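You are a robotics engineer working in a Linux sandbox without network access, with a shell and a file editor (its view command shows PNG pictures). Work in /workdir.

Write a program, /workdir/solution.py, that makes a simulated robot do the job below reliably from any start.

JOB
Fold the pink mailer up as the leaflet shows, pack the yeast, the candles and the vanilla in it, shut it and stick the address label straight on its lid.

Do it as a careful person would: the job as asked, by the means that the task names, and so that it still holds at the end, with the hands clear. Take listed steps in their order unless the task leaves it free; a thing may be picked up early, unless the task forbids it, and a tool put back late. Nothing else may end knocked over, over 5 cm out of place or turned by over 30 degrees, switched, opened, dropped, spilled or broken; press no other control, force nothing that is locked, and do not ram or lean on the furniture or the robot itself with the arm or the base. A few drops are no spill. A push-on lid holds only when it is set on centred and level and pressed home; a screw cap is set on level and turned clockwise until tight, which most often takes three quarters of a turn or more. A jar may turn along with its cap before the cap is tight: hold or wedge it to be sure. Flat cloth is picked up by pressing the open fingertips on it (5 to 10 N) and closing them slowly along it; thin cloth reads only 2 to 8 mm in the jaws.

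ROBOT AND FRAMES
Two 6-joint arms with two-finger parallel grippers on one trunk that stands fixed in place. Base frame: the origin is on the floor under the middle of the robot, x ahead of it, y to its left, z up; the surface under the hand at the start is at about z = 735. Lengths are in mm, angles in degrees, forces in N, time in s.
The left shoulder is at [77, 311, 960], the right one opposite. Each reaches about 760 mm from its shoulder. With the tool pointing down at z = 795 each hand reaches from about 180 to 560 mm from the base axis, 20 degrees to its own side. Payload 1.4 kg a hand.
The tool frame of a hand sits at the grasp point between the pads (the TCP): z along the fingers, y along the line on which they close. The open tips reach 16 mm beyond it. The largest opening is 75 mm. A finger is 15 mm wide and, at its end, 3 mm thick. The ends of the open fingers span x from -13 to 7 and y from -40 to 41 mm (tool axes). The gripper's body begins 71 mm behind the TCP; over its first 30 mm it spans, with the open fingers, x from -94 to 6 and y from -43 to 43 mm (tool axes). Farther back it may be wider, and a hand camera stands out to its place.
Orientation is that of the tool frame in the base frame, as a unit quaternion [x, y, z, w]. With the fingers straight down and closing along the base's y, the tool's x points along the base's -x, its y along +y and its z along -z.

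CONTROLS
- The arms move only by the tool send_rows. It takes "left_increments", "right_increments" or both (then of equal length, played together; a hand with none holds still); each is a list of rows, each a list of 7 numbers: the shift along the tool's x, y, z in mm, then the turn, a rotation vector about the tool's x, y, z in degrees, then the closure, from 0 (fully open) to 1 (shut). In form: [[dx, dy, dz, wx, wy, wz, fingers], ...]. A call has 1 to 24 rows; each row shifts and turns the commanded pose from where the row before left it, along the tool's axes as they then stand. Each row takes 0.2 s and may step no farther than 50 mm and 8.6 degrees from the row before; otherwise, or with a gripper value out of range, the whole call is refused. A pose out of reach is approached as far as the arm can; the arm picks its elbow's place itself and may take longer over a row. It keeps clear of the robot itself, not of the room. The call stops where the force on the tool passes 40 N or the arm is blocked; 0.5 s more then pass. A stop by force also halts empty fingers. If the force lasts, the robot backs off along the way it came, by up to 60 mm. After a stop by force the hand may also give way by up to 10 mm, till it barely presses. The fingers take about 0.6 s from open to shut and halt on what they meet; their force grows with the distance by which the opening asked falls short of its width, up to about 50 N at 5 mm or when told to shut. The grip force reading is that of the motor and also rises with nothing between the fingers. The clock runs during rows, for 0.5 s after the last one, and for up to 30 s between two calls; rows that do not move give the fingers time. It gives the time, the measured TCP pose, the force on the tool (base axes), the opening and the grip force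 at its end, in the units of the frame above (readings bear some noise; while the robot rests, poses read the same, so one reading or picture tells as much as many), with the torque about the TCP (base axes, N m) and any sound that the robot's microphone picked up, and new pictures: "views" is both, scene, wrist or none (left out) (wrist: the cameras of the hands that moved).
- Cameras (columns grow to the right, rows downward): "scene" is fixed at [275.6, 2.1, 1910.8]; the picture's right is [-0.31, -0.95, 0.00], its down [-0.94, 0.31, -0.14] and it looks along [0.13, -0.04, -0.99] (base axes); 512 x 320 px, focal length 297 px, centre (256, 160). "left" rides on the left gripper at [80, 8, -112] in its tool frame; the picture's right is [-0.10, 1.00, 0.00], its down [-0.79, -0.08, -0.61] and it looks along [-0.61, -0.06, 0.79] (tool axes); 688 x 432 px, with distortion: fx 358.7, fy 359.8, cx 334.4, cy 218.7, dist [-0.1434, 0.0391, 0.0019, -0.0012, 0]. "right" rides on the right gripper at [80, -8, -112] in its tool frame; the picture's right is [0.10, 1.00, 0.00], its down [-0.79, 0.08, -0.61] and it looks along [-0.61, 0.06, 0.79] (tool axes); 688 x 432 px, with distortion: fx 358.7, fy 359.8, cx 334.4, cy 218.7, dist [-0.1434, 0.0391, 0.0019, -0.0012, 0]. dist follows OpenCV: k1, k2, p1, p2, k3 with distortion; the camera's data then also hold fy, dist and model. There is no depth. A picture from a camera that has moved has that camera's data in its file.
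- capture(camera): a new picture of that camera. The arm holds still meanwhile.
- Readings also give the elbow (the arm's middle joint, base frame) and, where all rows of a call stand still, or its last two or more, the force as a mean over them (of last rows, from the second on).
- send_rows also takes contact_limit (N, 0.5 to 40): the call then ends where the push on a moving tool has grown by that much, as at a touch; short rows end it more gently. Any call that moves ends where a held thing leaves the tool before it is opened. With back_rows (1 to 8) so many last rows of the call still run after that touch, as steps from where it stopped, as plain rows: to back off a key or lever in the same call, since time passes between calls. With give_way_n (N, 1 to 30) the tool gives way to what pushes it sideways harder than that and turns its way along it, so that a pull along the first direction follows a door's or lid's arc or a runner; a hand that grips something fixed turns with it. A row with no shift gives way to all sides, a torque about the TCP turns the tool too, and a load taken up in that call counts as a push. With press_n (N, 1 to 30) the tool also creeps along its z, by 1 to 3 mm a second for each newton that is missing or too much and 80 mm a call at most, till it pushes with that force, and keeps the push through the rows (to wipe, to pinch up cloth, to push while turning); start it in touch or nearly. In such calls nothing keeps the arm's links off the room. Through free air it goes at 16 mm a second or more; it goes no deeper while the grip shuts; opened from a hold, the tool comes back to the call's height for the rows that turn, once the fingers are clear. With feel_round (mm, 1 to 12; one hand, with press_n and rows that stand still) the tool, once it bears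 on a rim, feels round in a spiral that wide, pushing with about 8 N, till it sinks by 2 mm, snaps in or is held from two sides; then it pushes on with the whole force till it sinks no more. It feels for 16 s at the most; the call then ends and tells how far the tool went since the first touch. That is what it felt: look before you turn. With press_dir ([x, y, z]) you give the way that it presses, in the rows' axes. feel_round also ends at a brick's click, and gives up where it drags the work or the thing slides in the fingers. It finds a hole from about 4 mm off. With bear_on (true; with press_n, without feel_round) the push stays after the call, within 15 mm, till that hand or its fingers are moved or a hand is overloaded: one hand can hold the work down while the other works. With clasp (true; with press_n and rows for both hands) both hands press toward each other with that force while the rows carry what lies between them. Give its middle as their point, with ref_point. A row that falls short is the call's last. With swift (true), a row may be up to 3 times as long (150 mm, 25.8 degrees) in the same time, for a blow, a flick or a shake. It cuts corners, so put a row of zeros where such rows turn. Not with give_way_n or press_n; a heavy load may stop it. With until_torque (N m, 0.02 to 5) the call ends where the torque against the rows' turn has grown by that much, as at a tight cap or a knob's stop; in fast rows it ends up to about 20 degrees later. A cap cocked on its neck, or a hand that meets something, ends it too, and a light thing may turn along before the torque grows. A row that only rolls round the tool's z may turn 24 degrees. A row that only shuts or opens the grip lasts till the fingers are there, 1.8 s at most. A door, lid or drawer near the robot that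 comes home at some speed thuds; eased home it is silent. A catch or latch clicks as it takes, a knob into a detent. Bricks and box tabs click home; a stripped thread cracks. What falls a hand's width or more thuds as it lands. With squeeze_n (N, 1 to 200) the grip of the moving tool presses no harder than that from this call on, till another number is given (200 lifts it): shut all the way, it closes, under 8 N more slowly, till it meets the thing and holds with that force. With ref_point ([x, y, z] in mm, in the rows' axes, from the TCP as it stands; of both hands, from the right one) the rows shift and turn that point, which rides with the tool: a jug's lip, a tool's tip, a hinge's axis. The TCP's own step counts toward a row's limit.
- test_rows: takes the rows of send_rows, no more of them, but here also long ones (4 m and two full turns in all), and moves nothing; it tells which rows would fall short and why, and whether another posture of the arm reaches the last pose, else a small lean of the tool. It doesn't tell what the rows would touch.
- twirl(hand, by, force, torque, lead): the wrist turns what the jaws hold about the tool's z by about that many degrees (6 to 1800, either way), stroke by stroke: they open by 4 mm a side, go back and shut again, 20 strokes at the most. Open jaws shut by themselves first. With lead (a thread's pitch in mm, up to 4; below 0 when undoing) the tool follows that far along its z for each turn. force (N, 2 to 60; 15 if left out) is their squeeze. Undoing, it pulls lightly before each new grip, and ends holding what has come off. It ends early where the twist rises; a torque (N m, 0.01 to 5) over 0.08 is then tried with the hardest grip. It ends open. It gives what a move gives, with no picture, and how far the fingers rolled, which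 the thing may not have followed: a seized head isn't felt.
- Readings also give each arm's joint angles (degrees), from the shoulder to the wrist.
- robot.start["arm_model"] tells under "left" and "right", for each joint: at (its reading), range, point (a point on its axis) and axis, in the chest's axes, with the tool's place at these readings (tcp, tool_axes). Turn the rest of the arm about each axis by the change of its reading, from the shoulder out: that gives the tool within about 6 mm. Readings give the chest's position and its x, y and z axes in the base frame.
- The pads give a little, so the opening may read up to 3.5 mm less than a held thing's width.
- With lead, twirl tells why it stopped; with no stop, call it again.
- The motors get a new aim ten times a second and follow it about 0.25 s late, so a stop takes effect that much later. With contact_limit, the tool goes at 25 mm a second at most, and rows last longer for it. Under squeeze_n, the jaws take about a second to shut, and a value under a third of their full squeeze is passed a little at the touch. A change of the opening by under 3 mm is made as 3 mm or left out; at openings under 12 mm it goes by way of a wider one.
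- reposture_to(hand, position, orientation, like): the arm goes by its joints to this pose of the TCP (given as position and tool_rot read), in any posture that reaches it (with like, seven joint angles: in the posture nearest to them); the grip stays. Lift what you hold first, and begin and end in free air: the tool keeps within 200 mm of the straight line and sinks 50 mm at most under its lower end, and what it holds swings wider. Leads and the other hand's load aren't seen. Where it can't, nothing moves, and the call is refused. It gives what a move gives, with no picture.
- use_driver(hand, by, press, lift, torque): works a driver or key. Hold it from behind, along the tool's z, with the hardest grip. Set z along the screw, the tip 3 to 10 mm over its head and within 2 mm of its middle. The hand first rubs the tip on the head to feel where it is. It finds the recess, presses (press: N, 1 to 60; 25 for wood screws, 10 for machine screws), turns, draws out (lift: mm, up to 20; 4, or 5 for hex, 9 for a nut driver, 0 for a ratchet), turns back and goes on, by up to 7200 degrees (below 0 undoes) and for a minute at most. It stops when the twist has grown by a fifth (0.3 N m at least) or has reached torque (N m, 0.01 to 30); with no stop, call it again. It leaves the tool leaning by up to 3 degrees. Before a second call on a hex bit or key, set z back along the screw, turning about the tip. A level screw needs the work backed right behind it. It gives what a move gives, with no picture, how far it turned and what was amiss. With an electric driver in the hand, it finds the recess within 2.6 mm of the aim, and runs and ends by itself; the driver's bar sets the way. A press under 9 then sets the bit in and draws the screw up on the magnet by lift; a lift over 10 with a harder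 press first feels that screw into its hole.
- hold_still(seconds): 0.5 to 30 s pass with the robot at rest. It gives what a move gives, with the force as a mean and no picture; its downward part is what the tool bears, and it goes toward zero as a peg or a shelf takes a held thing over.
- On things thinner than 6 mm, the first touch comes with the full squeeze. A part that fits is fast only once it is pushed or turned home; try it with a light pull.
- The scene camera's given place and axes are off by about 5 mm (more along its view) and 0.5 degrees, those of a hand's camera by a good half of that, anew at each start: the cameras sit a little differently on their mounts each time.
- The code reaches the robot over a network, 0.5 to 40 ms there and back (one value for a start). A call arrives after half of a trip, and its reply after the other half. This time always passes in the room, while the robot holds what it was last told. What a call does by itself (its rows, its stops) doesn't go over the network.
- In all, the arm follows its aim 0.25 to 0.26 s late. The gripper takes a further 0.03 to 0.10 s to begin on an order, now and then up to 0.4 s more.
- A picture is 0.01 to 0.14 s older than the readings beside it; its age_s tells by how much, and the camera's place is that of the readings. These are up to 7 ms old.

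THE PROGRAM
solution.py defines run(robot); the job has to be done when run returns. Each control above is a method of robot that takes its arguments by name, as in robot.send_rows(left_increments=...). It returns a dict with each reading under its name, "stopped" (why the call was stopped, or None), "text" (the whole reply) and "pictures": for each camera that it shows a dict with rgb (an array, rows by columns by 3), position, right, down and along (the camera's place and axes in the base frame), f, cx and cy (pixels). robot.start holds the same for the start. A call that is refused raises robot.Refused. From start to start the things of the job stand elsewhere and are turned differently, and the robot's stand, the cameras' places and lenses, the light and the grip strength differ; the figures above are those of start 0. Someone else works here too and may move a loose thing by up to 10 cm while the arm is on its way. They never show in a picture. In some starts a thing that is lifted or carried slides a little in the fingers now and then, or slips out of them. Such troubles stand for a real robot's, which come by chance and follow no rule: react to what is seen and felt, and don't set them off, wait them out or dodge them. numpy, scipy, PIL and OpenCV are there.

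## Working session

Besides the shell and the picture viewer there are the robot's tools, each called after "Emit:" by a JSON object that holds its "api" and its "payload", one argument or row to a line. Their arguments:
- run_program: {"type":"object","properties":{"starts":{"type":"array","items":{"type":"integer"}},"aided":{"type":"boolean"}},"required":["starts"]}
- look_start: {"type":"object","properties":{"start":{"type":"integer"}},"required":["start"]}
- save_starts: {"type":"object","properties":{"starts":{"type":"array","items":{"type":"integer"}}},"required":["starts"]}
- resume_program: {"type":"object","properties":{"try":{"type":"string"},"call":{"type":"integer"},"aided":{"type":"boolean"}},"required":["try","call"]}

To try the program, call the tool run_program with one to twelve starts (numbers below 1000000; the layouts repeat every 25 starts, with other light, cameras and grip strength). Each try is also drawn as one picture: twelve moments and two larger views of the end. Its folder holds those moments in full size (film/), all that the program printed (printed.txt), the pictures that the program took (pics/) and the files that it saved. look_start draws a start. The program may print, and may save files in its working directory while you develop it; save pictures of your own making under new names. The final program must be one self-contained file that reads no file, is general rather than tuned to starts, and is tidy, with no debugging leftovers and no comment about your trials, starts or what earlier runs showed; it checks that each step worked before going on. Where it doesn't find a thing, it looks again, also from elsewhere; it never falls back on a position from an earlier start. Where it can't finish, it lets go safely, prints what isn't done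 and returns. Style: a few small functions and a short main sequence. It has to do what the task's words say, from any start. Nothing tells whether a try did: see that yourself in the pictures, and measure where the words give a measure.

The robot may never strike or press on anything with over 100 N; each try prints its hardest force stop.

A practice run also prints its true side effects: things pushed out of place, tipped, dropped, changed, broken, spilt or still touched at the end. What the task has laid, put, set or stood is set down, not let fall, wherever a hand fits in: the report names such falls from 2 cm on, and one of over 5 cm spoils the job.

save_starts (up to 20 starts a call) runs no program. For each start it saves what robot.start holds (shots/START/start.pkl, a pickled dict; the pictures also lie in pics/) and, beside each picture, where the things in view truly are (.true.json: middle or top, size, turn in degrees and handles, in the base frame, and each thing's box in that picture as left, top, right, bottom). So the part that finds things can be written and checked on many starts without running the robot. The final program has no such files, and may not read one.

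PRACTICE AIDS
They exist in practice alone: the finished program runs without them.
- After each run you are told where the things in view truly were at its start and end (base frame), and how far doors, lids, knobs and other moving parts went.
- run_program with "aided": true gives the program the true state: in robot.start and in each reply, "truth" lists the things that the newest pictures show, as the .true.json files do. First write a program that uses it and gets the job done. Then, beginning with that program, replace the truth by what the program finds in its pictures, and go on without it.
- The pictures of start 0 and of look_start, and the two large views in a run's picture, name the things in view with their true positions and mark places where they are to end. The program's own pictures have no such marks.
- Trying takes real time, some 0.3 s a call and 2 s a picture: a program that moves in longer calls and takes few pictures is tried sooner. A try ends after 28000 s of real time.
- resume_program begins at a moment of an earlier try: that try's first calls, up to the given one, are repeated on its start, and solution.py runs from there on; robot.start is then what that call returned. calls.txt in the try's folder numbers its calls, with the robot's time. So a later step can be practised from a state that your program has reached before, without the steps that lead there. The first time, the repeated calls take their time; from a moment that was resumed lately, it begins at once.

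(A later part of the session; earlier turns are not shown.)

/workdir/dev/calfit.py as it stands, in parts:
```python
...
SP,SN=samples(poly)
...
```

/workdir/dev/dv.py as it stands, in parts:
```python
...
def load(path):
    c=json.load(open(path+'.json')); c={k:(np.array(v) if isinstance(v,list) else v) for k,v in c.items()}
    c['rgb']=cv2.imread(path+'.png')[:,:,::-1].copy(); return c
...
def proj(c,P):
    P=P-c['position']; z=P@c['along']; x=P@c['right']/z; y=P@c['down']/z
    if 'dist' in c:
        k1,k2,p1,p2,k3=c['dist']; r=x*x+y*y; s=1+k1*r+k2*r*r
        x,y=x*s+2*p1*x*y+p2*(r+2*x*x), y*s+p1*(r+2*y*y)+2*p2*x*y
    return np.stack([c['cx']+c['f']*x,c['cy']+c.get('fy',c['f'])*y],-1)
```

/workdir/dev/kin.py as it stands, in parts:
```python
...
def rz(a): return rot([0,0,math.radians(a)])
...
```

```bash
cd /workdir; mkdir -p src; cat > src/a_core.py <<'E'
import math

import cv2
import numpy as np
from scipy.ndimage import map_coordinates
from scipy.spatial.transform import Rotation

TABLE = 735.0
CARD = 3.0
X, Y, Z = np.eye(3)
JOINTS = [0, 1, 3, 4, 5, 6]
TIP = np.array([2.0, 0.0, 16.0])


class Failed(Exception):
    """A step that could not be done."""


def vec(*v):
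    return np.array(v, float)


def norm(v):
    return float(np.linalg.norm(v))


def unit(v):
    return np.asarray(v, float) / norm(v)


def rot(v):
    return cv2.Rodrigues(np.asarray(v, float))[0]


def rotvec(R):
    return Rotation.from_matrix(R).as_rotvec()


def turn(axis, degrees):
    return rot(unit(axis) * math.radians(degrees))


def frame(z, x):
    """Tool axes with the fingers along z and the camera's side toward x."""
    z = unit(z)
    x = unit(np.asarray(x, float) - z * np.dot(z, x))
    return np.stack([x, np.cross(z, x), z], 1)


DOWN = frame(-Z, -X)


def between(a, b, step, swing=7.0):
    """Poses from a (left out) to b, at most step mm and swing degrees apart."""
    w = rotvec(b[1] @ a[1].T)
    n = max(1, math.ceil(norm(b[0] - a[0]) / step), math.ceil(math.degrees(norm(w)) / swing))
    return [(a[0] + (b[0] - a[0]) * s, rot(w * s) @ a[1]) for s in np.arange(1, n + 1) / n]


class Arm:
    """One arm: its kinematics, its calibration and the pose it was last told."""

    SAG = vec(0, 0.08, 0.0, 0.7, 0.7, 1.5)

    def __init__(self, name, start):
        model, chest = start["arm_model"][name], vec(*start["chest position"])
        self.name, self.side = name, 1 if name == "left" else -1
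        self.q0 = vec(*model["at"])[JOINTS]
        self.limits = np.array(model["range"])[JOINTS]
        self.points = np.array(model["point"])[JOINTS] + chest
        self.axes = [unit(model["axis"][j]) for j in JOINTS]
        self.tcp = vec(*model["tcp"]) + chest
        self.tool = Rotation.from_matrix(np.array(model["tool_axes"]).T).as_matrix()
        self.cal = np.zeros(15)  # joint offsets, base shift, camera shift, camera turn
        self.grip = 0.0
        self.read(start)
        self.rebase()
        picture = start["pictures"][name]
        p, R = self.reading
        axes = np.stack([picture[k] for k in ("right", "down", "along")], 1)
        self.mount = R.T @ (picture["position"] - p), R.T @ axes

    def read(self, reply):
        key = self.name + "_"
        self.q = vec(*reply[key + "joint angles"])[JOINTS]
        self.reading = vec(*reply[key + "position"]), Rotation.from_quat(reply[key + "tool_rot"]).as_matrix()
        self.force = vec(*reply[key + "wrist_force"])
        self.width = reply[key + "gripper_width"]

    def rebase(self):
        """After a stop the command restarts from where the hand is."""
        self.sent, self.q_sent = self.reading, self.q

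    def chain(self, q):
        R, t, points, axes = np.eye(3), np.zeros(3), [], []
        for axis, point, angle in zip(self.axes, self.points, np.radians(q - self.q0)):
            points.append(R @ point + t)
            axes.append(R @ axis)
            R = R @ rot(axis * angle)
            t = points[-1] - R @ point
        return R @ self.tcp + t, R @ self.tool, np.array(points), np.array(axes)

    def sag(self, q):
        p, R, points, axes = self.chain(q)
        centres = np.vstack([(points[1:4] + points[2:5]) / 2, points[5], p + R @ vec(-35, 0, -95)])
        weights = np.outer(vec(1.2, 0.9, 0.4, 0.35, 0.7), -9.81e-3 * Z)
        torques = [axes[j] @ np.cross(centres[j - 1:] - points[j], weights[j - 1:]).sum(0) for j in range(1, 6)]
        return self.SAG * vec(0, *torques)

    def true_pose(self, q, cal=None, sag=None):
        cal = self.cal if cal is None else cal
        p, R = self.chain(q + cal[:6] + (self.sag(q) if sag is None else sag))[:2]
        return p + cal[6:9], R

    @property
    def pose(self):
        p, R = self.true_pose(self.q)
        return p + self.reading[0] - self.chain(self.q)[0], R

    @property
    def aim(self):
        return self.true_pose(self.q_sent)

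    def solve(self, pose, q):
        """Joint readings that truly put the tool at pose, and by how much they miss it."""
        for i in range(40):
            if i < 3 or i % 4 == 0:
                offset = self.cal[:6] + self.sag(q)
            p, R, points, axes = self.chain(q + offset)
            miss = np.r_[pose[0] - self.cal[6:9] - p, 200 * rotvec(pose[1] @ R.T)]
            if norm(miss) < 0.1:
                break
            J = np.hstack([np.cross(axes, p - points), 200 * axes]).T
            step = np.degrees(np.linalg.solve(J.T @ J + 10 * np.eye(6), J.T @ miss))
            q = np.clip(q + step * min(1, 25 / abs(step).max()), self.limits[:, 0] + 1, self.limits[:, 1] - 1)
        return q, norm(miss)

    def rows(self, poses):
        """Rows for send_rows that pass through poses."""
        rows = []
        for pose in poses:
            self.q_sent, miss = self.solve(pose, self.q_sent)
            if miss > 3:
                print("MISS", self.name, round(miss), pose[0], self.q_sent)
            for p, R in between(self.sent, self.chain(self.q_sent)[:2], 49, 8.5):
                p0, R0 = self.sent
                rows.append([*map(float, R0.T @ (p - p0)), *map(float, np.degrees(rotvec(R0.T @ R))), self.grip])
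                self.sent = p, R
        return rows


class Bot:
    """Both arms, moved in true base coordinates."""

    def __init__(self, robot):
        self.robot, self.last = robot, robot.start
        self.left, self.right = self.arms = Arm("left", robot.start), Arm("right", robot.start)

    def note(self, reply):
        self.last = reply
        for arm in self.arms:
            arm.read(reply)

    def play(self, paths, **options):
        """Play one list of poses for each arm together; True if it ran to its end."""
        rows = {arm: arm.rows(poses) for arm, poses in paths.items()}
        n = max(map(len, rows.values()))
        for i in range(0, n, 24):
            part = {arm.name + "_increments": (r + [[0.0] * 6 + [arm.grip]] * n)[i:min(n, i + 24)] for arm, r in rows.items()}
            self.note(self.robot.send_rows(**part, **options))
            if self.last["stopped"] or "out of reach" in self.last["text"]:
                print("STOP", self.last["stopped"], [l for l in self.last["text"].split("\n") if "reach" in l])
                for arm in paths:
                    arm.rebase()
                return False
        return True

    def path(self, arm, poses, step):
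        out, at = [], arm.aim
        for pose in poses:
            out += between(at, pose, step, min(7.0, step))
            at = pose
        return out

    def go(self, arm, *poses, step=35, grip=None, **options):
        if grip is not None:
            arm.grip = grip
        return self.play({arm: self.path(arm, poses, step)}, **options)
E
cat > dev/ba2.py <<'E'
import sys,pickle; sys.path.insert(0,'/workdir/dev'); sys.path.insert(0,'/workdir/src')
from calfit import SP,proj,rz
from a_core import *
from scipy.optimize import least_squares
np.set_printoptions(precision=2,suppress=True,linewidth=200)
def tip(g,uv):
    u,v=np.int32(uv); w=cv2.resize(g[v-22:v+26,u-24:u+24],None,fx=4,fy=4,interpolation=cv2.INTER_CUBIC)
    lo,hi=np.percentile(w,3),np.median(w[:40])
    if hi<2*lo+20: return [np.nan]*2
    n,lab=cv2.connectedComponents((w<(lo+hi)/2).astype('u1')); k=np.bincount(lab[-1][lab[-1]>0]).argmax()
    vv,uu=np.nonzero(lab==k); top=np.sort(vv)[12]
    return np.array([uu[vv<top+12].mean()+.5,top+.5])/4-.5+[u-24,v-22]
TP=np.array([[6,38.5,16],[6,-38.5,16.]])
for run in('005_start17','005_start1'):
    st,log=pickle.load(open(f'runs/{run}/cal.pkl','rb')); am,out,m=pickle.load(open(f'tmp/{run}.fit','rb'))
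    P=SP@rz(m['yaw']+90).T+np.r_[m['centre'][:2],738]
    for h in('left','right'):
        a=Arm(h,st); D=[o for o in out if o[0]==h and o[6]>50]; c0=st['pictures'][h]
        def cam(p,R,x):
            A=R@rot(np.radians(x[12:15]))@a.mount[1]; return dict(c0,position=p+R@(a.mount[0]+x[9:12]),right=A[:,0],down=A[:,1],along=A[:,2])
        uv=proj(cam(np.zeros(3),np.eye(3),np.zeros(15)),TP)
        T=np.array([[tip(l[3]['pictures'][h]['rgb'].astype('f4').max(2),u) for u in uv] for l in log if l[0]==h]); tm=np.nanmedian(T,0)
        sd=np.r_[[3]*6,[10]*3,[2]*3,[.3]*3]; S=[a.sag(o[1]) for o in D]
        def res(x):
            r=[]
            for o,s in zip(D,S):
                p,R=a.true_pose(o[1],x,s); p=p+o[2]-a.chain(o[1])[0]; idx,Q,n,_=o[5]
                r.append(((proj(cam(p,R,x),P[idx])-Q)*n).sum(1)/8)
            return np.r_[np.concatenate(r),(proj(cam(np.zeros(3),np.eye(3),x),TP)-tm).ravel()/.7,x/sd]
        s=least_squares(res,np.zeros(15),x_scale=sd); r=res(s.x)
        print(run,h,list(map(float,s.x.round(2))),'mad',8*1.48*np.median(abs(r[:-19])),'tipres',r[-19:-15]*.7,'tipsd',np.nanstd(T,0).ravel(),(tm-uv).ravel())
E
python3 dev/ba2.py
```

```text
005_start17 left [0.64, -1.38, 0.35, 2.76, 1.33, 1.82, 13.4, 0.74, -2.9, -1.93, -1.04, 6.13, -0.33, 0.16, -0.17] mad 1.176695282839967 tipres [-0.68  0.17  0.18  0.09] tipsd [2.1  8.53 3.81 5.85] [ 4.37  4.18 -4.44  4.89]
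005_start17 right [0.01, -0.99, 0.49, -0.9, 1.29, 0.34, -1.77, 3.43, 1.72, -2.59, -0.48, 4.91, 0.05, 0.04, -0.02] mad 1.046503946280254 tipres [-1.08  0.22  0.58  0.11] tipsd [6.89 5.31 7.35 6.96] [ 6.51  1.27 -2.12  0.64]
005_start1 left [-1.18, -1.17, -0.11, 3.04, -2.7, 0.31, 7.59, 1.52, -6.21, -0.61, -0.13, 1.89, -0.08, 0.11, -0.03] mad 1.2839507946217201 tipres [-0.65  0.21  0.57  0.03] tipsd [0.04 0.12 2.87 5.35] [ 1.51  1.47 -2.06  1.84]
005_start1 right [0.38, -1.31, 0.93, 3.23, -0.64, 0.92, 18.96, -4.46, -3.11, -7.26, 0.3, 7.22, 0.16, 0.14, 0.1] mad 1.090329336838681 tipres [-0.8   0.07  0.88  0.14] tipsd [4.82 5.16 3.81 1.1 ] [ 9.62 -5.04 -5.42 -6.43]
```

```bash
cd /workdir; cat > dev/devtools.py <<'E'


np.set_printoptions(precision=1, suppress=True, linewidth=200)
CAL={17:([0.64, -1.38, 0.35, 2.76, 1.33, 1.82, 13.4, 0.74, -2.9, -1.93, -1.04, 6.13, -0.33, 0.16, -0.17],[0.01, -0.99, 0.49, -0.9, 1.29, 0.34, -1.77, 3.43, 1.72, -2.59, -0.48, 4.91, 0.05, 0.04, -0.02])}
SHORT={'pink mailer '+k:v for k,v in {'left inner wall':'Li','left wall top':'Lt','left outer wall':'Lo','right inner wall':'Ri','right wall top':'Rt','right outer wall':'Ro','front wall':'F','back wall':'B','left front ear':'eLF','right front ear':'eRF','left back ear':'eLB','right back ear':'eRB','lid':'lid','left lid wing':'wL','right lid wing':'wR'}.items()}
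def tr(reply):
    o=[]
    for t in reply.get('truth') or []:
        if 'now' in t: o.append('%s=%.0f'%(SHORT.get(t['name'],t['name']),t['now']))
        elif t['name']=='pink mailer': o.insert(0,'M%s y%.0f t%s'%(t['centre'],t['yaw']+90,t['tilt']))
    return ' '.join(o)
class Fr:
    def __init__(s,p,yaw): s.p=vec(p[0],p[1],TABLE); s.R=turn(Z,yaw)
    def __call__(s,tip,R):
        R=s.R@R; return s.p+s.R@vec(*tip)-R@TIP,R
    def tip(s,pose): return s.R.T@(pose[0]+pose[1]@TIP-s.p)
def show(b,arm,F,tag=''):
    snd=[l for l in b.last['text'].split('\n') if 'sound' in l or 'click' in l]
    print(tag,arm.name[0],'aim',F.tip(arm.aim),'tip',F.tip(arm.pose),'F',F.R.T@arm.force,'dq',arm.q_sent-arm.q,'w',arm.width,tr(b.last),*snd)
E
cat > dev/e3.py <<'E'
def run(robot):
    b=Bot(robot); L,R=b.arms; L.cal,R.cal=map(np.array,CAL[17]); F=Fr((386,-38),-1)
    b.go(L,F((0,40,60),DOWN),grip=1); show(b,L,F)
    for z in(12,6,3,0,-3,-6,-10,-14): b.go(L,F((0,40,z),DOWN),step=10); show(b,L,F)
    T=frame(vec(0,.42,-.9),Y)
    T=frame(vec(0,.42,-.9),-X)
    b.go(R,F((0,-258,140),T),F((0,-258,40),T),grip=1); show(b,R,F)
    for z in(10,5,2,0,-2,-4,-8,-3): b.go(R,F((0,-258,z),T),step=10); show(b,R,F)
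    for y in(-250,-244,-240,-236,-232,-228): b.go(R,F((0,y,-3),T),step=4); show(b,R,F)
    robot.capture(camera='right')
    for a in(2,4,7,10,15,20,30,45,60,75,90):
        a=math.radians(a); r=130
        b.go(R,F((0,-98-r*math.cos(a),-3+r*math.sin(a)),T),step=5,views='scene' if a>.3 else 'none'); show(b,R,F,'%.0f'%math.degrees(a))
    b.go(R,F((0,-260,160),T),views='both'); show(b,R,F)
    b.note(robot.hold_still(seconds=5)); print(tr(robot.capture(camera='scene')))
E
cat src/a_core.py dev/devtools.py dev/e3.py > solution.py
```

```text
(no output)
```

Emit:
{"api": "run_program", "payload": {
  "starts": [17],
  "aided": true
}}

```text
start 17: the program ran to its end; ended at 45 s after 39 calls; force stops 0; side effects: mo box is still touched; picture: runs/006_start17/film.png
truly, at the start (base frame, mm): pink mailer middle [386.0, -38.0, 736.0], turned -91.0 degrees; yeast middle [507.0, 184.0, 745.0], turned 140.0 degrees; pink mailer inside top [390.0, -38.0, 738.0], turned -91.0 degrees; candles middle [479.0, 285.0, 744.0], turned 82.0 degrees; vanilla middle [474.0, 392.0, 744.0], turned 102.0 degrees; address label middle [432.0, -404.0, 810.0], turned -98.0 degrees; pink mailer left inner wall middle [389.0, 170.0, 736.0], turned to 0.0 degrees (shut 90.0, open 0.0); pink mailer left wall top middle [388.0, 133.0, 736.0], turned to 0.0 degrees (shut 90.0, open 0.0); pink mailer left outer wall middle [388.0, 95.0, 736.0], turned to 0.0 degrees (shut 90.0, open 0.0); pink mailer left front ear middle [293.0, 86.0, 736.0], turned to -0.0 degrees (shut 90.0, open 0.0); pink mailer left back ear middle [482.0, 83.0, 736.0], turned to 0.0 degrees (shut 90.0, open 0.0); label feeder middle [472.0, -409.0, 772.0], turned -98.0 degrees; pink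 mailer left lid wing middle [578.0, 72.0, 736.0], turned to 0.0 degrees (shut 90.0, open 0.0); pink mailer front wall middle [290.0, -37.0, 736.0], turned to 0.0 degrees (shut 90.0, open 0.0); pink mailer back wall middle [482.0, -40.0, 736.0], turned to -0.0 degrees (shut 90.0, open 0.0); pink mailer right inner wall middle [383.0, -246.0, 736.0], turned to 0.0 degrees (shut 90.0, open 0.0)
truly, at the end (base frame, mm): pink mailer middle [386.0, -38.0, 736.0], turned -91.0 degrees; yeast middle [507.0, 184.0, 745.0], turned 140.0 degrees; pink mailer inside top [390.0, -38.0, 738.0], turned -91.0 degrees; candles middle [479.0, 285.0, 744.0], turned 82.0 degrees; vanilla middle [474.0, 392.0, 744.0], turned 102.0 degrees; address label middle [432.0, -404.0, 810.0], turned -98.0 degrees; pink mailer left outer wall middle [388.0, 95.0, 736.0], turned to 0.0 degrees (shut 90.0, open 0.0); pink mailer back wall middle [482.0, -40.0, 736.0], turned to -0.0 degrees (shut 90.0, open 0.0); pink mailer front wall middle [290.0, -37.0, 736.0], turned to 0.0 degrees (shut 90.0, open 0.0); pink mailer left back ear middle [482.0, 83.0, 736.0], turned to 0.0 degrees (shut 90.0, open 0.0); pink mailer left front ear middle [293.0, 85.0, 736.0], turned to 0.0 degrees (shut 90.0, open 0.0); pink mailer left wall top middle [388.0, 132.0, 736.0], turned to -0.0 degrees (shut 90.0, open 0.0); pink mailer left inner wall middle [389.0, 170.0, 736.0], turned to 0.0 degrees (shut 90.0, open 0.0); pink mailer right outer wall middle [384.0, -171.0, 736.0], turned to -0.0 degrees (shut 90.0, open 0.0); pink mailer right inner wall middle [383.0, -246.0, 736.0], turned to 0.0 degrees (shut 90.0, open 0.0); pink mailer right back ear middle [479.0, -162.0, 737.0], turned to 0.0 degrees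 (shut 90.0, open 0.0)
truly, parts that move: pink mailer left inner wall turns from 90 (shut) to 0 (open) degrees: 0 at the start, 0 to 0 on the way, 0 at the end; pink mailer left wall top turns from 90 (shut) to 0 (open) degrees: 0 at the start, 0 to 0 on the way, -0 at the end; pink mailer left outer wall turns from 90 (shut) to 0 (open) degrees: 0 at the start, 0 to 0 on the way, 0 at the end; pink mailer left front ear turns from 90 (shut) to 0 (open) degrees: -0 at the start, -0 to -0 on the way, 0 at the end; pink mailer left back ear turns from 90 (shut) to 0 (open) degrees: 0 at the start, 0 to 0 on the way, 0 at the end; pink mailer left lid wing turns from 90 (shut) to 0 (open) degrees: 0 at the start, 0 to 0 on the way, 0 at the end; pink mailer front wall turns from 90 (shut) to 0 (open) degrees: 0 at the start, 0 to 0 on the way, 0 at the end; pink mailer back wall turns from 90 (shut) to 0 (open) degrees: -0 at the start, -0 to -0 on the way, -0 at the end
 aim [  -0.  -227.9    1.5] tip [  13.9 -248.9   14. ] F [-1.  -7.2 12.6] dq [ 2.1  2.2  1.2 -0.7 -2.3 -0.2] w 0.0 M[386.0, -38.0, 736.0] y-1 t0 Ri=0 Rt=-0 Lo=0 B=-0 F=0 eLB=0 Ro=0 eLF=0 Lt=-0
4 r aim [  -0.  -227.7    6.1] tip [  13.8 -248.8   14.3] F [ 0.3 -6.8  9.1] dq [ 2.1  1.5  1.2 -0.  -2.3 -0.1] w 0.0 M[386.0, -38.0, 736.0] y-1 t0 Ri=0 Rt=-0 Lo=0 B=-0 F=0 eLB=0 Ro=0 eLF=0 Lt=-0
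7 r aim [  -0.  -227.    12.9] tip [  11.4 -239.7   14.8] F [ 3.  -3.4  4.1] dq [ 0.8  0.7  0.7  1.  -2.3 -0. ] w 0.0 M[386.0, -38.0, 736.0] y-1 t0 Ri=0 Rt=-0 Lo=0 B=-0 F=0 Ro=-0 eLB=0 eLF=0 Lt=-0
10 r aim [  -0.  -226.    19.6] tip [  -0.4 -228.4   16. ] F [-1.8 -0.   0.4] dq [ 0.1 -0.3 -0.2  0.5 -0.6  0.2] w 0.0 M[386.0, -38.0, 736.0] y-1 t0 Ri=0 Rt=-0 Lo=0 B=0 Ro=-0 F=0 eLB=0 eLF=0 Lt=-0 eRB=0
15 r aim [  -0.  -223.6   30.7] tip [  -3.3 -226.    22.9] F [ 0.4 -0.7 -0.9] dq [ 0.  -1.  -0.4  0.7 -0.7  0.4] w 0.0 M[386.0, -38.0, 736.0] y-1 t0 Ri=0 Rt=-0 Lo=0 B=-0 Ro=-0 F=0 eLB=0 eLF=0 Lt=-0 eRB=0
20 r aim [  -0.  -220.2   41.5] tip [  -3.9 -223.8   33.5] F [ 0.6  1.2 -1. ] dq [ 0.3 -0.9 -0.6  0.7 -0.7  0.6] w 0.0 M[386.0, -38.0, 736.0] y-1 t0 Ri=0 Rt=-0 Lo=0 B=-0 Ro=-0 F=0 eLB=0 eLF=0 Lt=-0 eRF=-0
30 r aim [  -0.  -210.6   62. ] tip [  -3.9 -214.6   53.2] F [ 1.  -0.4 -1.1] dq [ 0.2 -1.1 -0.6  0.8 -0.7  0.6] w 0.0 M[386.0, -38.0, 736.0] y-1 t0 Ri=0 Rt=-0 Lo=0 B=-0 Ro=-0 F=0 eLB=0 eLF=0 Lt=-0 eRF=-0
45 r aim [  -0.  -189.9   88.9] tip [  -1.8 -193.9   80.5] F [ 0.3  0.2 -1.1] dq [ 0.2 -1.1 -0.3  0.7 -0.7  0.5] w 0.0 M[386.0, -38.0, 736.0] y-1 t0 Ri=0 Lo=0 Rt=-0 B=-0 F=0 Ro=-0 eLB=0 eLF=0 Lt=-0 eRB=0
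60 r aim [  -0.1 -163.   109.6] tip [  -1.9 -167.3   99.5] F [ 0.4 -1.  -0.6] dq [ 0.4 -1.1 -0.8  1.2 -0.6  0.6] w 0.0 M[386.0, -38.0, 736.0] y-1 t0 Lo=0 B=-0 F=0 Rt=-0 Ri=0 Ro=-0 eLB=0 eLF=0 Lt=-0 eRB=0
75 r aim [  -0.1 -131.6  122.6] tip [  -1.5 -134.3  113.4] F [-0.6 -0.8 -0.9] dq [ 0.2 -1.1 -0.5  0.7 -0.3  0.4] w 0.0 M[386.0, -38.0, 736.0] y-1 t0 Lo=0 B=0 F=0 eLB=0 Ro=-0 Rt=-0 eLF=0 Lt=-0 Ri=0 eRB=-0
90 r aim [ -0.1 -98.  127. ] tip [  -5.4 -100.3  120.3] F [-0.8 -0.1 -1.6] dq [ 0.1 -0.8 -0.6 -0.1  0.1  0.3] w 0.0 M[386.0, -38.0, 736.0] y-1 t0 Lo=0 B=-0 F=0 eLB=0 eLF=0 Lt=-0 Ro=-0 Rt=-0 eRF=-0 eRB=-0
 r aim [  -0. -260.  160.] tip [  -2.8 -259.3  159.5] F [-0.5 -0.3 -0.1] dq [-0.2  1.  -1.5  1.  -0.3 -0.4] w 0.0 M[386.0, -38.0, 736.0] y-1 t0 Lo=0 B=0 F=0 eLB=0 eLF=0 Lt=-0 Li=-0 Ro=0 Ri=0 eRB=0
M[386.0, -38.0, 736.0] y-1 t0 Lo=0 B=-0 F=0 eLB=0 eLF=0 Lt=-0 Li=0 Ro=-0 Ri=0 eRB=0
```

```bash
cd /workdir; cat > last.sh <<'E'
#!/bin/bash
ls -dt /workdir/runs/*/ | head -1
E
chmod +x last.sh; d=$(./last.sh); echo $d; head -28 $d/printed.txt | cut -c1-125
```

```text
/workdir/runs/006_start17/
 l aim [-0. 40. 60.] tip [-0.2 42.6 64.7] F [-3.3  2.7  0.4] dq [ 0.2  1.  -0.7 -0.1 -0.2  0.2] w 0.0 M[386.0, -38.0, 736.0] 
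 l aim [-0. 40. 12.] tip [ 3.1 40.4 20.8] F [-0.9  0.4  1.9] dq [ 0.2  1.3 -0.1 -0.4 -0.2  0.2] w 0.0 M[386.0, -38.0, 736.0] 
 l aim [-0. 40.  6.] tip [ 2.4 39.9 14.6] F [ 1.1 -0.1  0.4] dq [ 0.1  1.1  0.  -0.5 -0.2  0.1] w 0.0 M[386.0, -38.0, 736.0] 
 l aim [-0. 40.  3.] tip [ 3.  39.6 11.2] F [-0.3 -0.1  0.2] dq [ 0.2  1.1 -0.1 -0.2 -0.2  0.1] w 0.0 M[386.0, -38.0, 736.0] 
 l aim [-0. 40. -0.] tip [ 3.  39.8  8.3] F [ 0.3 -0.2  1.1] dq [ 0.2  1.1 -0.  -0.4 -0.2  0.1] w 0.0 M[386.0, -38.0, 736.0] 
 l aim [-0. 40. -3.] tip [ 2.9 39.6  4.9] F [-0.1  1.4  1.8] dq [ 0.2  1.1  0.1 -0.4 -0.2  0.1] w 0.0 M[386.0, -38.0, 736.0] 
 l aim [-0. 40. -6.] tip [ 2.8 39.7  4.8] F [-1.1  0.7  2.9] dq [ 0.1  1.3  0.1 -0.8 -0.2  0.1] w 0.0 M[386.0, -38.0, 736.0] 
 l aim [ -0.  40. -10.] tip [ 2.8 39.7  4.5] F [-0.6  1.9  3.8] dq [ 0.1  1.8  0.3 -1.4 -0.2  0.1] w 0.0 M[386.0, -38.0, 736.
 l aim [ -0.  40. -14.] tip [ 2.7 39.5  3.9] F [-1.3  2.3  5.9] dq [ 0.1  2.2  0.2 -1.9 -0.2  0.1] w 0.0 M[386.0, -38.0, 736.
 r aim [  -0. -258.   40.] tip [   1.9 -261.9   44.4] F [ 0.5 -0.9  1.4] dq [ 0.3  0.8  0.2 -0.3 -0.5  0.4] w 0.0 M[386.0, -3
 r aim [  -0. -258.   10.] tip [   5.  -259.5   25.5] F [-0.5 -0.2  5.7] dq [ 0.3  2.3  0.5 -1.6  0.5  0.5] w 0.0 M[386.0, -3
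 r aim [  -0. -258.    5.] tip [   6.1 -257.8   23.3] F [-3.   0.5  8.5] dq [ 0.2  2.7  0.6 -2.   0.9  0.4] w 0.0 M[386.0, -3
 r aim [  -0. -258.    2.] tip [   6.2 -257.9   23.1] F [-3.7  0.2 10.8] dq [ 0.2  3.1  0.6 -2.4  0.9  0.5] w 0.0 M[386.0, -3
 r aim [  -0. -258.   -0.] tip [   6.2 -257.9   23.1] F [-2.9  0.  12. ] dq [ 0.2  3.4  0.6 -2.7  0.9  0.5] w 0.0 M[386.0, -3
 r aim [  -0. -258.   -2.] tip [   6.2 -257.9   23. ] F [-4.8 -0.2 13.4] dq [ 0.2  3.7  0.6 -3.   0.9  0.5] w 0.0 M[386.0, -3
 r aim [  -0. -258.   -4.] tip [   6.2 -257.9   22.9] F [-5.4  0.  15.1] dq [ 0.2  4.   0.7 -3.3  0.9  0.5] w 0.0 M[386.0, -3
 r aim [  -0. -258.   -8.] tip [   6.8 -257.    22.5] F [-6.1 -0.3 17. ] dq [ 0.1  4.5  0.7 -3.8  1.1  0.3] w 0.0 M[386.0, -3
 r aim [  -0. -258.   -3.] tip [   6.9 -257.2   22.8] F [-4.5  0.1 15.2] dq [ 0.2  3.8  0.7 -3.   1.1  0.4] w 0.0 M[386.0, -3
 r aim [  -0. -250.   -3.] tip [  11.3 -250.3   18.6] F [-1.2 -1.5  8.6] dq [ 0.3  3.1  0.7 -1.6  1.2  0. ] w 0.0 M[386.0, -3
 r aim [  -0. -244.   -3.] tip [  12.2 -248.6   17. ] F [-1.8 -2.4 14.6] dq [ 0.8  2.9  1.  -1.5  0.8  0.3] w 0.0 M[386.0, -3
 r aim [  -0. -240.   -3.] tip [  12.7 -248.4   16.4] F [-0.7 -3.3 13.7] dq [ 1.1  2.9  1.2 -1.7  0.1  0. ] w 0.0 M[386.0, -3
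 r aim [  -0. -236.   -3.] tip [  12.8 -248.3   15.8] F [-2.  -4.9 15.5] dq [ 1.5  2.7  1.4 -2.  -0.6  0.1] w 0.0 M[386.0, -3
 r aim [  -0. -232.   -3.] tip [  13.6 -248.5   14.8] F [-0.5 -6.9 12.7] dq [ 1.7  2.8  1.3 -1.6 -1.5 -0.2] w 0.0 M[386.0, -3
 r aim [  -0. -228.   -3.] tip [  13.8 -248.7   14.1] F [-0.9 -8.  12.6] dq [ 2.1  2.9  1.4 -1.6 -2.3 -0.1] w 0.0 M[386.0, -3
2 r aim [  -0.  -227.9    1.5] tip [  13.9 -248.9   14. ] F [-1.  -7.2 12.6] dq [ 2.1  2.2  1.2 -0.7 -2.3 -0.2] w 0.0 M[386.0
4 r aim [  -0.  -227.7    6.1] tip [  13.8 -248.8   14.3] F [ 0.3 -6.8  9.1] dq [ 2.1  1.5  1.2 -0.  -2.3 -0.1] w 0.0 M[386.0
7 r aim [  -0.  -227.    12.9] tip [  11.4 -239.7   14.8] F [ 3.  -3.4  4.1] dq [ 0.8  0.7  0.7  1.  -2.3 -0. ] w 0.0 M[386.0
10 r aim [  -0.  -226.    19.6] tip [  -0.4 -228.4   16. ] F [-1.8 -0.   0.4] dq [ 0.1 -0.3 -0.2  0.5 -0.6  0.2] w 0.0 M[386.
```

```bash
cd /workdir; d=$(./last.sh); ls $d/film $d/pics | tr '\n' ' '; python3 - <<E
import cv2,glob,numpy as np
f=sorted(glob.glob('$d/film/*'))
ims=[cv2.imread(f[i]) for i in (5,7)]+[cv2.imread(sorted(glob.glob('$d/pics/*right.png'))[1])]
print([i.shape for i in ims])
cv2.imwrite('tmp/a.png',np.hstack([cv2.resize(i,(640,400)) for i in ims]))
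E
```

```text
/workdir/runs/006_start17//film: 00_0s.png 01_5s.png 02_17s.png 03_22s.png 04_27s.png 05_30s.png 06_32s.png 07_36s.png 08_38s.png 09_40s.png 10_45s.png 11_45s.png  /workdir/runs/006_start17//pics: 000_left.json 000_left.png 000_right.json 000_right.png 000_scene.json 000_scene.png 029_right.json 029_right.png 036_scene.json 036_scene.png 037_scene.json 037_scene.png 038_scene.json 038_scene.png 039_scene.json 039_scene.png 040_scene.json 040_scene.png 041_scene.json 041_scene.png 042_right.json 042_right.png 042_scene.json 042_scene.png 045_scene.json 045_scene.png [(400, 640, 3), (400, 640, 3), (432, 688, 3)]
```

View /workdir/tmp/a.png

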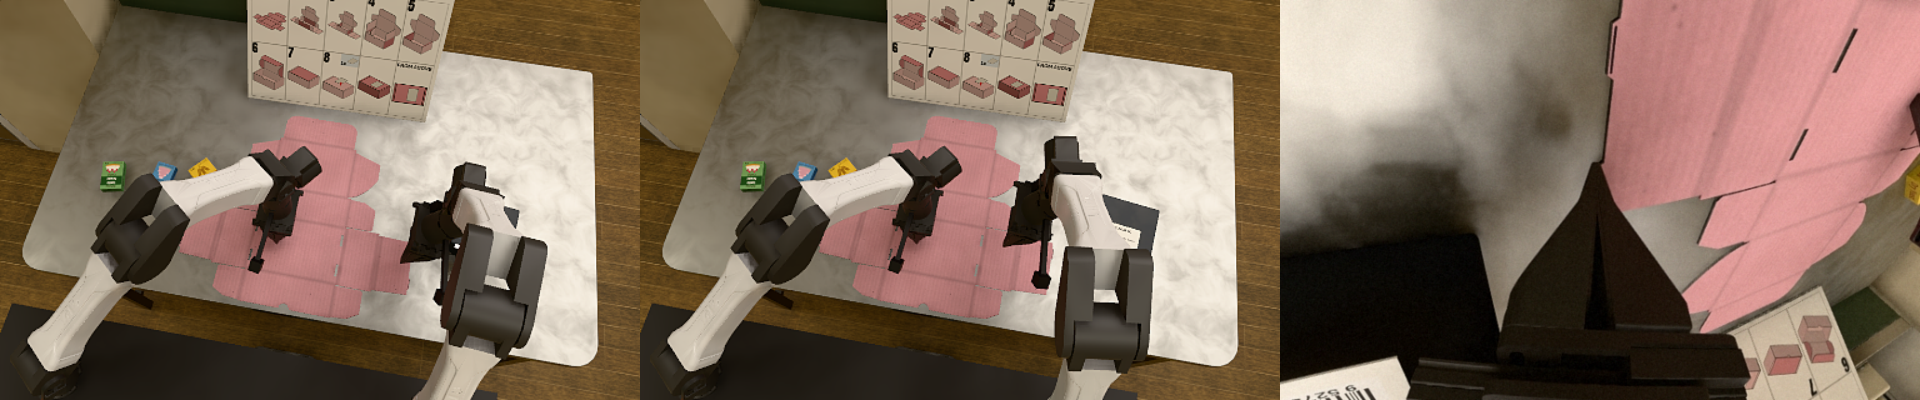

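```bash
cd /workdir; cat > dev/e4.py <<'E'
import pickle
def run(robot):
    b=Bot(robot); L,R=b.arms; F=Fr((386,-38),-1); rng=np.random.default_rng(0); log=[]
    for k in range(50):
        paths={}; q0={}
        for a in b.arms:
            if k%10==0: a.c=(vec(rng.uniform(330,450),a.side*rng.uniform(130,230),890),turn(rng.normal(size=3),20)@DOWN)
            p=(a.c[0]+rng.uniform(-25,25,3),turn(rng.normal(size=3),6)@a.c[1])
            paths[a]=b.path(a,[p],[30,10,4][k%3] if k%10 else 30); 
            q0[a]=a.solve(paths[a][-2],a.q_sent)[0] if len(paths[a])>1 else a.q_sent
        qm={a:a.q for a in b.arms}
        b.play(paths)
        for a in b.arms: log.append([a.side,k,*(a.q-qm[a]),*(a.q_sent-q0[a]),*(a.q_sent-a.q),*(a.sag(a.q)/np.maximum(a.SAG,1e-9)),*a.q,*a.force])
    pickle.dump(np.array(log),open('fr.pkl','wb'))
E
cat src/a_core.py dev/devtools.py dev/e4.py > solution.py
```

```text
(no output)
```

Emit:
{"api": "run_program", "payload": {
  "starts": [17,3]
}}

```text
start 17: the program ran to its end; ended at 87 s after 50 calls; force stops 0; side effects: none; picture: runs/007_start17/film.png
truly, at the start (base frame, mm): pink mailer middle [386.0, -38.0, 736.0], turned -91.0 degrees; yeast middle [507.0, 184.0, 745.0], turned 140.0 degrees; pink mailer inside top [390.0, -38.0, 738.0], turned -91.0 degrees; candles middle [479.0, 285.0, 744.0], turned 82.0 degrees; vanilla middle [474.0, 392.0, 744.0], turned 102.0 degrees; address label middle [432.0, -404.0, 810.0], turned -98.0 degrees; pink mailer left inner wall middle [389.0, 170.0, 736.0], turned to 0.0 degrees (shut 90.0, open 0.0); pink mailer left wall top middle [388.0, 133.0, 736.0], turned to 0.0 degrees (shut 90.0, open 0.0); pink mailer left outer wall middle [388.0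, 95.0, 736.0], turned to 0.0 degrees (shut 90.0, open 0.0); pink mailer left front ear middle [293.0, 86.0, 736.0], turned to -0.0 degrees (shut 90.0, open 0.0); pink mailer left back ear middle [482.0, 83.0, 736.0], turned to 0.0 degrees (shut 90.0, open 0.0); label feeder middle [472.0, -409.0, 772.0], turned -98.0 degrees; pink mailer left lid wing middle [578.0, 72.0, 736.0], turned to 0.0 degrees (shut 90.0, open 0.0); pink mailer front wall middle [290.0, -37.0, 736.0], turned to 0.0 degrees (shut 90.0, open 0.0); pink mailer back wall middle [482.0, -40.0, 736.0], turned to -0.0 degrees (shut 90.0, open 0.0); pink mailer right inner wall middle [383.0, -246.0, 736.0], turned to 0.0 degrees (shut 90.0, open 0.0)
truly, at the end (base frame, mm): pink mailer middle [386.0, -38.0, 736.0], turned -91.0 degrees; yeast middle [507.0, 184.0, 745.0], turned 140.0 degrees; pink mailer inside top [390.0, -38.0, 738.0], turned -91.0 degrees; candles middle [479.0, 285.0, 744.0], turned 82.0 degrees; vanilla middle [474.0, 392.0, 744.0], turned 102.0 degrees; address label middle [432.0, -404.0, 810.0], turned -98.0 degrees; pink mailer right front ear middle [289.0, -159.0, 736.0], turned to -0.0 degrees (shut 90.0, open 0.0); pink mailer right outer wall middle [384.0, -171.0, 736.0], turned to 0.0 degrees (shut 90.0, open 0.0); pink mailer right wall top middle [383.0, -209.0, 736.0], turned to 0.0 degrees (shut 90.0, open 0.0); pink mailer left inner wall middle [389.0, 170.0, 736.0], turned to 0.0 degrees (shut 90.0, open 0.0); pink mailer right inner wall middle [383.0, -246.0, 736.0], turned to 0.0 degrees (shut 90.0, open 0.0); pink mailer left wall top middle [388.0, 133.0, 736.0], turned to 0.0 degrees (shut 90.0, open 0.0); pink mailer left front ear middle [293.0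, 86.0, 736.0], turned to -0.0 degrees (shut 90.0, open 0.0); pink mailer left outer wall middle [388.0, 95.0, 736.0], turned to 0.0 degrees (shut 90.0, open 0.0); pink mailer front wall middle [290.0, -37.0, 736.0], turned to 0.0 degrees (shut 90.0, open 0.0); pink mailer right back ear middle [479.0, -162.0, 736.0], turned to 0.0 degrees (shut 90.0, open 0.0)
truly, parts that move: pink mailer left inner wall turns from 90 (shut) to 0 (open) degrees: 0 at the start, 0 to 0 on the way, 0 at the end; pink mailer left wall top turns from 90 (shut) to 0 (open) degrees: 0 at the start, 0 to 0 on the way, 0 at the end; pink mailer left outer wall turns from 90 (shut) to 0 (open) degrees: 0 at the start, 0 to 0 on the way, 0 at the end; pink mailer left front ear turns from 90 (shut) to 0 (open) degrees: -0 at the start, -0 to -0 on the way, -0 at the end; pink mailer left back ear turns from 90 (shut) to 0 (open) degrees: 0 at the start, 0 to 0 on the way, 0 at the end; pink mailer left lid wing turns from 90 (shut) to 0 (open) degrees: 0 at the start, 0 to 0 on the way, 0 at the end; pink mailer front wall turns from 90 (shut) to 0 (open) degrees: 0 at the start, 0 to 0 on the way, 0 at the end; pink mailer back wall turns from 90 (shut) to 0 (open) degrees: -0 at the start, -0 to -0 on the way, -0 at the end

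start 3: the program ran to its end; ended at 86 s after 50 calls; force stops 0; side effects: none; picture: runs/007_start3/film.png
truly, at the start (base frame, mm): pink mailer middle [382.0, 5.0, 736.0], turned -113.0 degrees; yeast middle [298.0, 354.0, 745.0], turned 163.0 degrees; pink mailer inside top [386.0, 4.0, 738.0], turned -113.0 degrees; candles middle [481.0, 305.0, 744.0], turned -7.0 degrees; vanilla middle [388.0, 366.0, 744.0], turned 167.0 degrees; address label middle [472.0, -430.0, 810.0], turned -69.0 degrees; label feeder middle [509.0, -416.0, 772.0], turned -69.0 degrees; pink mailer left front ear middle [344.0, 155.0, 736.0], turned to -0.0 degrees (shut 90.0, open 0.0); pink mailer left inner wall middle [465.0, 196.0, 736.0], turned to 0.0 degrees (shut 90.0, open 0.0); pink mailer left wall top middle [450.0, 162.0, 736.0], turned to 0.0 degrees (shut 90.0, open 0.0); pink mailer left outer wall middle [435.0, 127.0, 736.0], turned to 0.0 degrees (shut 90.0, open 0.0); pink mailer front wall middle [294.0, 43.0, 736.0], turned to 0.0 degrees (shut 90.0, open 0.0); pink mailer right inner wall middle [299.0, -186.0, 737.0], turned to 0.0 degrees (shut 90.0, open 0.0); pink mailer left back ear middle [518.0, 80.0, 736.0], turned to 0.0 degrees (shut 90.0, open 0.0); pink mailer right wall top middle [314.0, -152.0, 737.0], turned to 0.0 degrees (shut 90.0, open 0.0); pink mailer right back ear middle [420.0, -145.0, 736.0], turned to 0.0 degrees (shut 90.0, open 0.0)
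truly, at the end (base frame, mm): pink mailer middle [382.0, 5.0, 736.0], turned -113.0 degrees; yeast middle [298.0, 354.0, 745.0], turned 163.0 degrees; pink mailer inside top [386.0, 4.0, 738.0], turned -113.0 degrees; candles middle [481.0, 305.0, 744.0], turned -7.0 degrees; vanilla middle [388.0, 366.0, 744.0], turned 167.0 degrees; address label middle [472.0, -430.0, 810.0], turned -69.0 degrees; pink mailer right wall top middle [314.0, -152.0, 737.0], turned to 0.0 degrees (shut 90.0, open 0.0); pink mailer right inner wall middle [299.0, -186.0, 737.0], turned to 0.0 degrees (shut 90.0, open 0.0); pink mailer right outer wall middle [329.0, -117.0, 736.0], turned to -0.0 degrees (shut 90.0, open 0.0); pink mailer left front ear middle [344.0, 155.0, 736.0], turned to -0.0 degrees (shut 90.0, open 0.0); pink mailer right back ear middle [420.0, -145.0, 736.0], turned to 0.0 degrees (shut 90.0, open 0.0); pink mailer right front ear middle [247.0, -70.0, 737.0], turned to -0.0 degrees (shut 90.0, open 0.0); pink mailer left outer wall middle [435.0, 127.0, 736.0], turned to 0.0 degrees (shut 90.0, open 0.0); pink mailer left wall top middle [450.0, 162.0, 736.0], turned to 0.0 degrees (shut 90.0, open 0.0); pink mailer left inner wall middle [465.0, 196.0, 736.0], turned to 0.0 degrees (shut 90.0, open 0.0); pink mailer front wall middle [294.0, 43.0, 736.0], turned to 0.0 degrees (shut 90.0, open 0.0)
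truly, parts that move: pink mailer left front ear turns from 90 (shut) to 0 (open) degrees: -0 at the start, -0 to -0 on the way, -0 at the end; pink mailer left inner wall turns from 90 (shut) to 0 (open) degrees: 0 at the start, 0 to 0 on the way, 0 at the end; pink mailer left wall top turns from 90 (shut) to 0 (open) degrees: 0 at the start, 0 to 0 on the way, 0 at the end; pink mailer left outer wall turns from 90 (shut) to 0 (open) degrees: 0 at the start, 0 to 0 on the way, 0 at the end; pink mailer front wall turns from 90 (shut) to 0 (open) degrees: 0 at the start, 0 to 0 on the way, 0 at the end; pink mailer right inner wall turns from 90 (shut) to 0 (open) degrees: 0 at the start, 0 to 0 on the way, 0 at the end; pink mailer left back ear turns from 90 (shut) to 0 (open) degrees: 0 at the start, 0 to 0 on the way, 0 at the end; pink mailer right wall top turns from 90 (shut) to 0 (open) degrees: 0 at the start, 0 to 0 on the way, 0 at the end
```

```bash
cd /workdir; python3 - <<'E'
import pickle,glob,numpy as np
np.set_printoptions(precision=2,suppress=True,linewidth=200)
for f in sorted(glob.glob('runs/*/fr.pkl')):
    A=pickle.load(open(f,'rb'))
    for s in(1,-1):
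        a=A[A[:,0]==s]; print(f,s)
        for j in range(6):
            mv=a[:,2+j]; v=a[:,8+j]; e=a[:,14+j]; o=[]
            for sp in range(3):
                for sg in(1,-1):
                    m=(mv*sg>1)&(v*sg>0)&(a[:,1]%3==sp)&(a[:,1]%10>0); o.append('%5.2f~%.2f'%(e[m].mean(),e[m].std()) if m.any() else '   -      ')
            print('  J',j,*o,'range %.2f %.2f'%(e.min(),e.max()))
E
```

```text
runs/007_start17/fr.pkl 1
  J 0  0.26~0.00 -0.32~0.09  0.24~0.11 -0.35~0.12  0.23~0.10 -0.32~0.06 range -0.51 0.63
  J 1  1.33~0.36 -0.69~0.16  1.06~0.18 -0.82~0.21  1.09~0.17 -1.00~0.05 range -1.47 1.82
  J 2 -0.01~0.14 -1.21~0.67 -0.02~0.29 -1.21~0.38  0.05~0.17 -1.13~0.24 range -2.14 0.79
  J 3  0.82~0.41 -0.09~0.23  0.94~0.35 -0.10~0.04  0.97~0.21 -0.20~0.02 range -0.46 1.56
  J 4  0.45~0.14 -0.48~0.10  0.47~0.14 -0.56~0.15  0.42~0.06 -0.54~0.07 range -0.75 0.71
  J 5  0.53~0.06 -0.40~0.11  0.24~0.19 -0.38~0.12  0.28~0.11 -0.29~0.18 range -0.77 0.59
runs/007_start17/fr.pkl -1
  J 0  0.15~0.01 -0.19~0.09  0.24~0.18 -0.31~0.14  0.20~0.09 -0.26~0.06 range -0.44 0.46
  J 1  0.84~0.12 -0.91~0.13  0.86~0.15 -0.76~0.34  0.57~0.32 -0.93~0.21 range -1.63 1.11
  J 2  0.55~0.25 -0.80~0.06  0.45~0.25 -0.56~0.44  0.50~0.15 -0.49~0.28 range -1.23 1.12
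  J 3  0.66~0.08 -0.52~0.24  0.67~0.32 -0.55~0.18  0.60~0.13 -0.45~0.15 range -0.89 1.17
  J 4  0.43~0.10 -0.58~0.12  0.55~0.15 -0.62~0.09  0.48~0.15 -0.48~0.07 range -0.78 0.83
  J 5  0.43~0.25 -0.23~0.11  0.45~0.22 -0.40~0.18  0.45~0.20 -0.30~0.14 range -0.59 0.85
runs/007_start3/fr.pkl 1
  J 0  0.33~0.05 -0.25~0.21  0.24~0.10 -0.23~0.08  0.24~0.10 -0.19~0.03 range -0.46 0.43
  J 1  1.05~0.23 -0.83~0.18  0.99~0.19 -0.82~0.10  0.93~0.28 -0.89~0.16 range -1.13 1.41
  J 2  0.25~0.20 -0.77~0.43  0.36~0.35 -0.78~0.17  0.06~0.20 -0.98~0.31 range -1.52 0.96
  J 3  0.78~0.33 -0.32~0.17  0.97~0.14 -0.57~0.33  1.02~0.23 -0.45~0.18 range -1.11 1.40
  J 4  0.45~0.14 -0.43~0.24  0.54~0.08 -0.47~0.13  0.64~0.04 -0.53~0.05 range -0.79 0.74
  J 5  0.58~0.02 -0.53~0.22  0.41~0.11 -0.57~0.15  0.46~0.12 -0.41~0.13 range -0.86 0.69
runs/007_start3/fr.pkl -1
  J 0 -0.03~0.02 -0.34~0.11  0.16~0.13 -0.30~0.02  0.18~0.05 -0.34~0.13 range -0.57 0.40
  J 1  0.50~0.27 -0.97~0.15  0.70~0.17 -0.86~0.30  0.53~0.04 -0.96~0.18 range -1.27 1.01
  J 2  0.50~0.30 -0.55~0.49  0.48~0.28 -0.52~0.24  0.56~0.19 -0.57~0.17 range -1.03 0.92
  J 3  0.70~0.27 -0.58~0.23  0.63~0.19 -0.57~0.24  0.63~0.15 -0.61~0.19 range -0.97 0.96
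  J 4  0.48~0.09 -0.66~0.09  0.61~0.10 -0.64~0.08  0.56~0.13 -0.73~0.15 range -0.89 0.76
  J 5  0.46~0.31 -0.42~0.20  0.55~0.14 -0.50~0.21  0.43~0.21 -0.43~0.19 range -0.71 0.86
```

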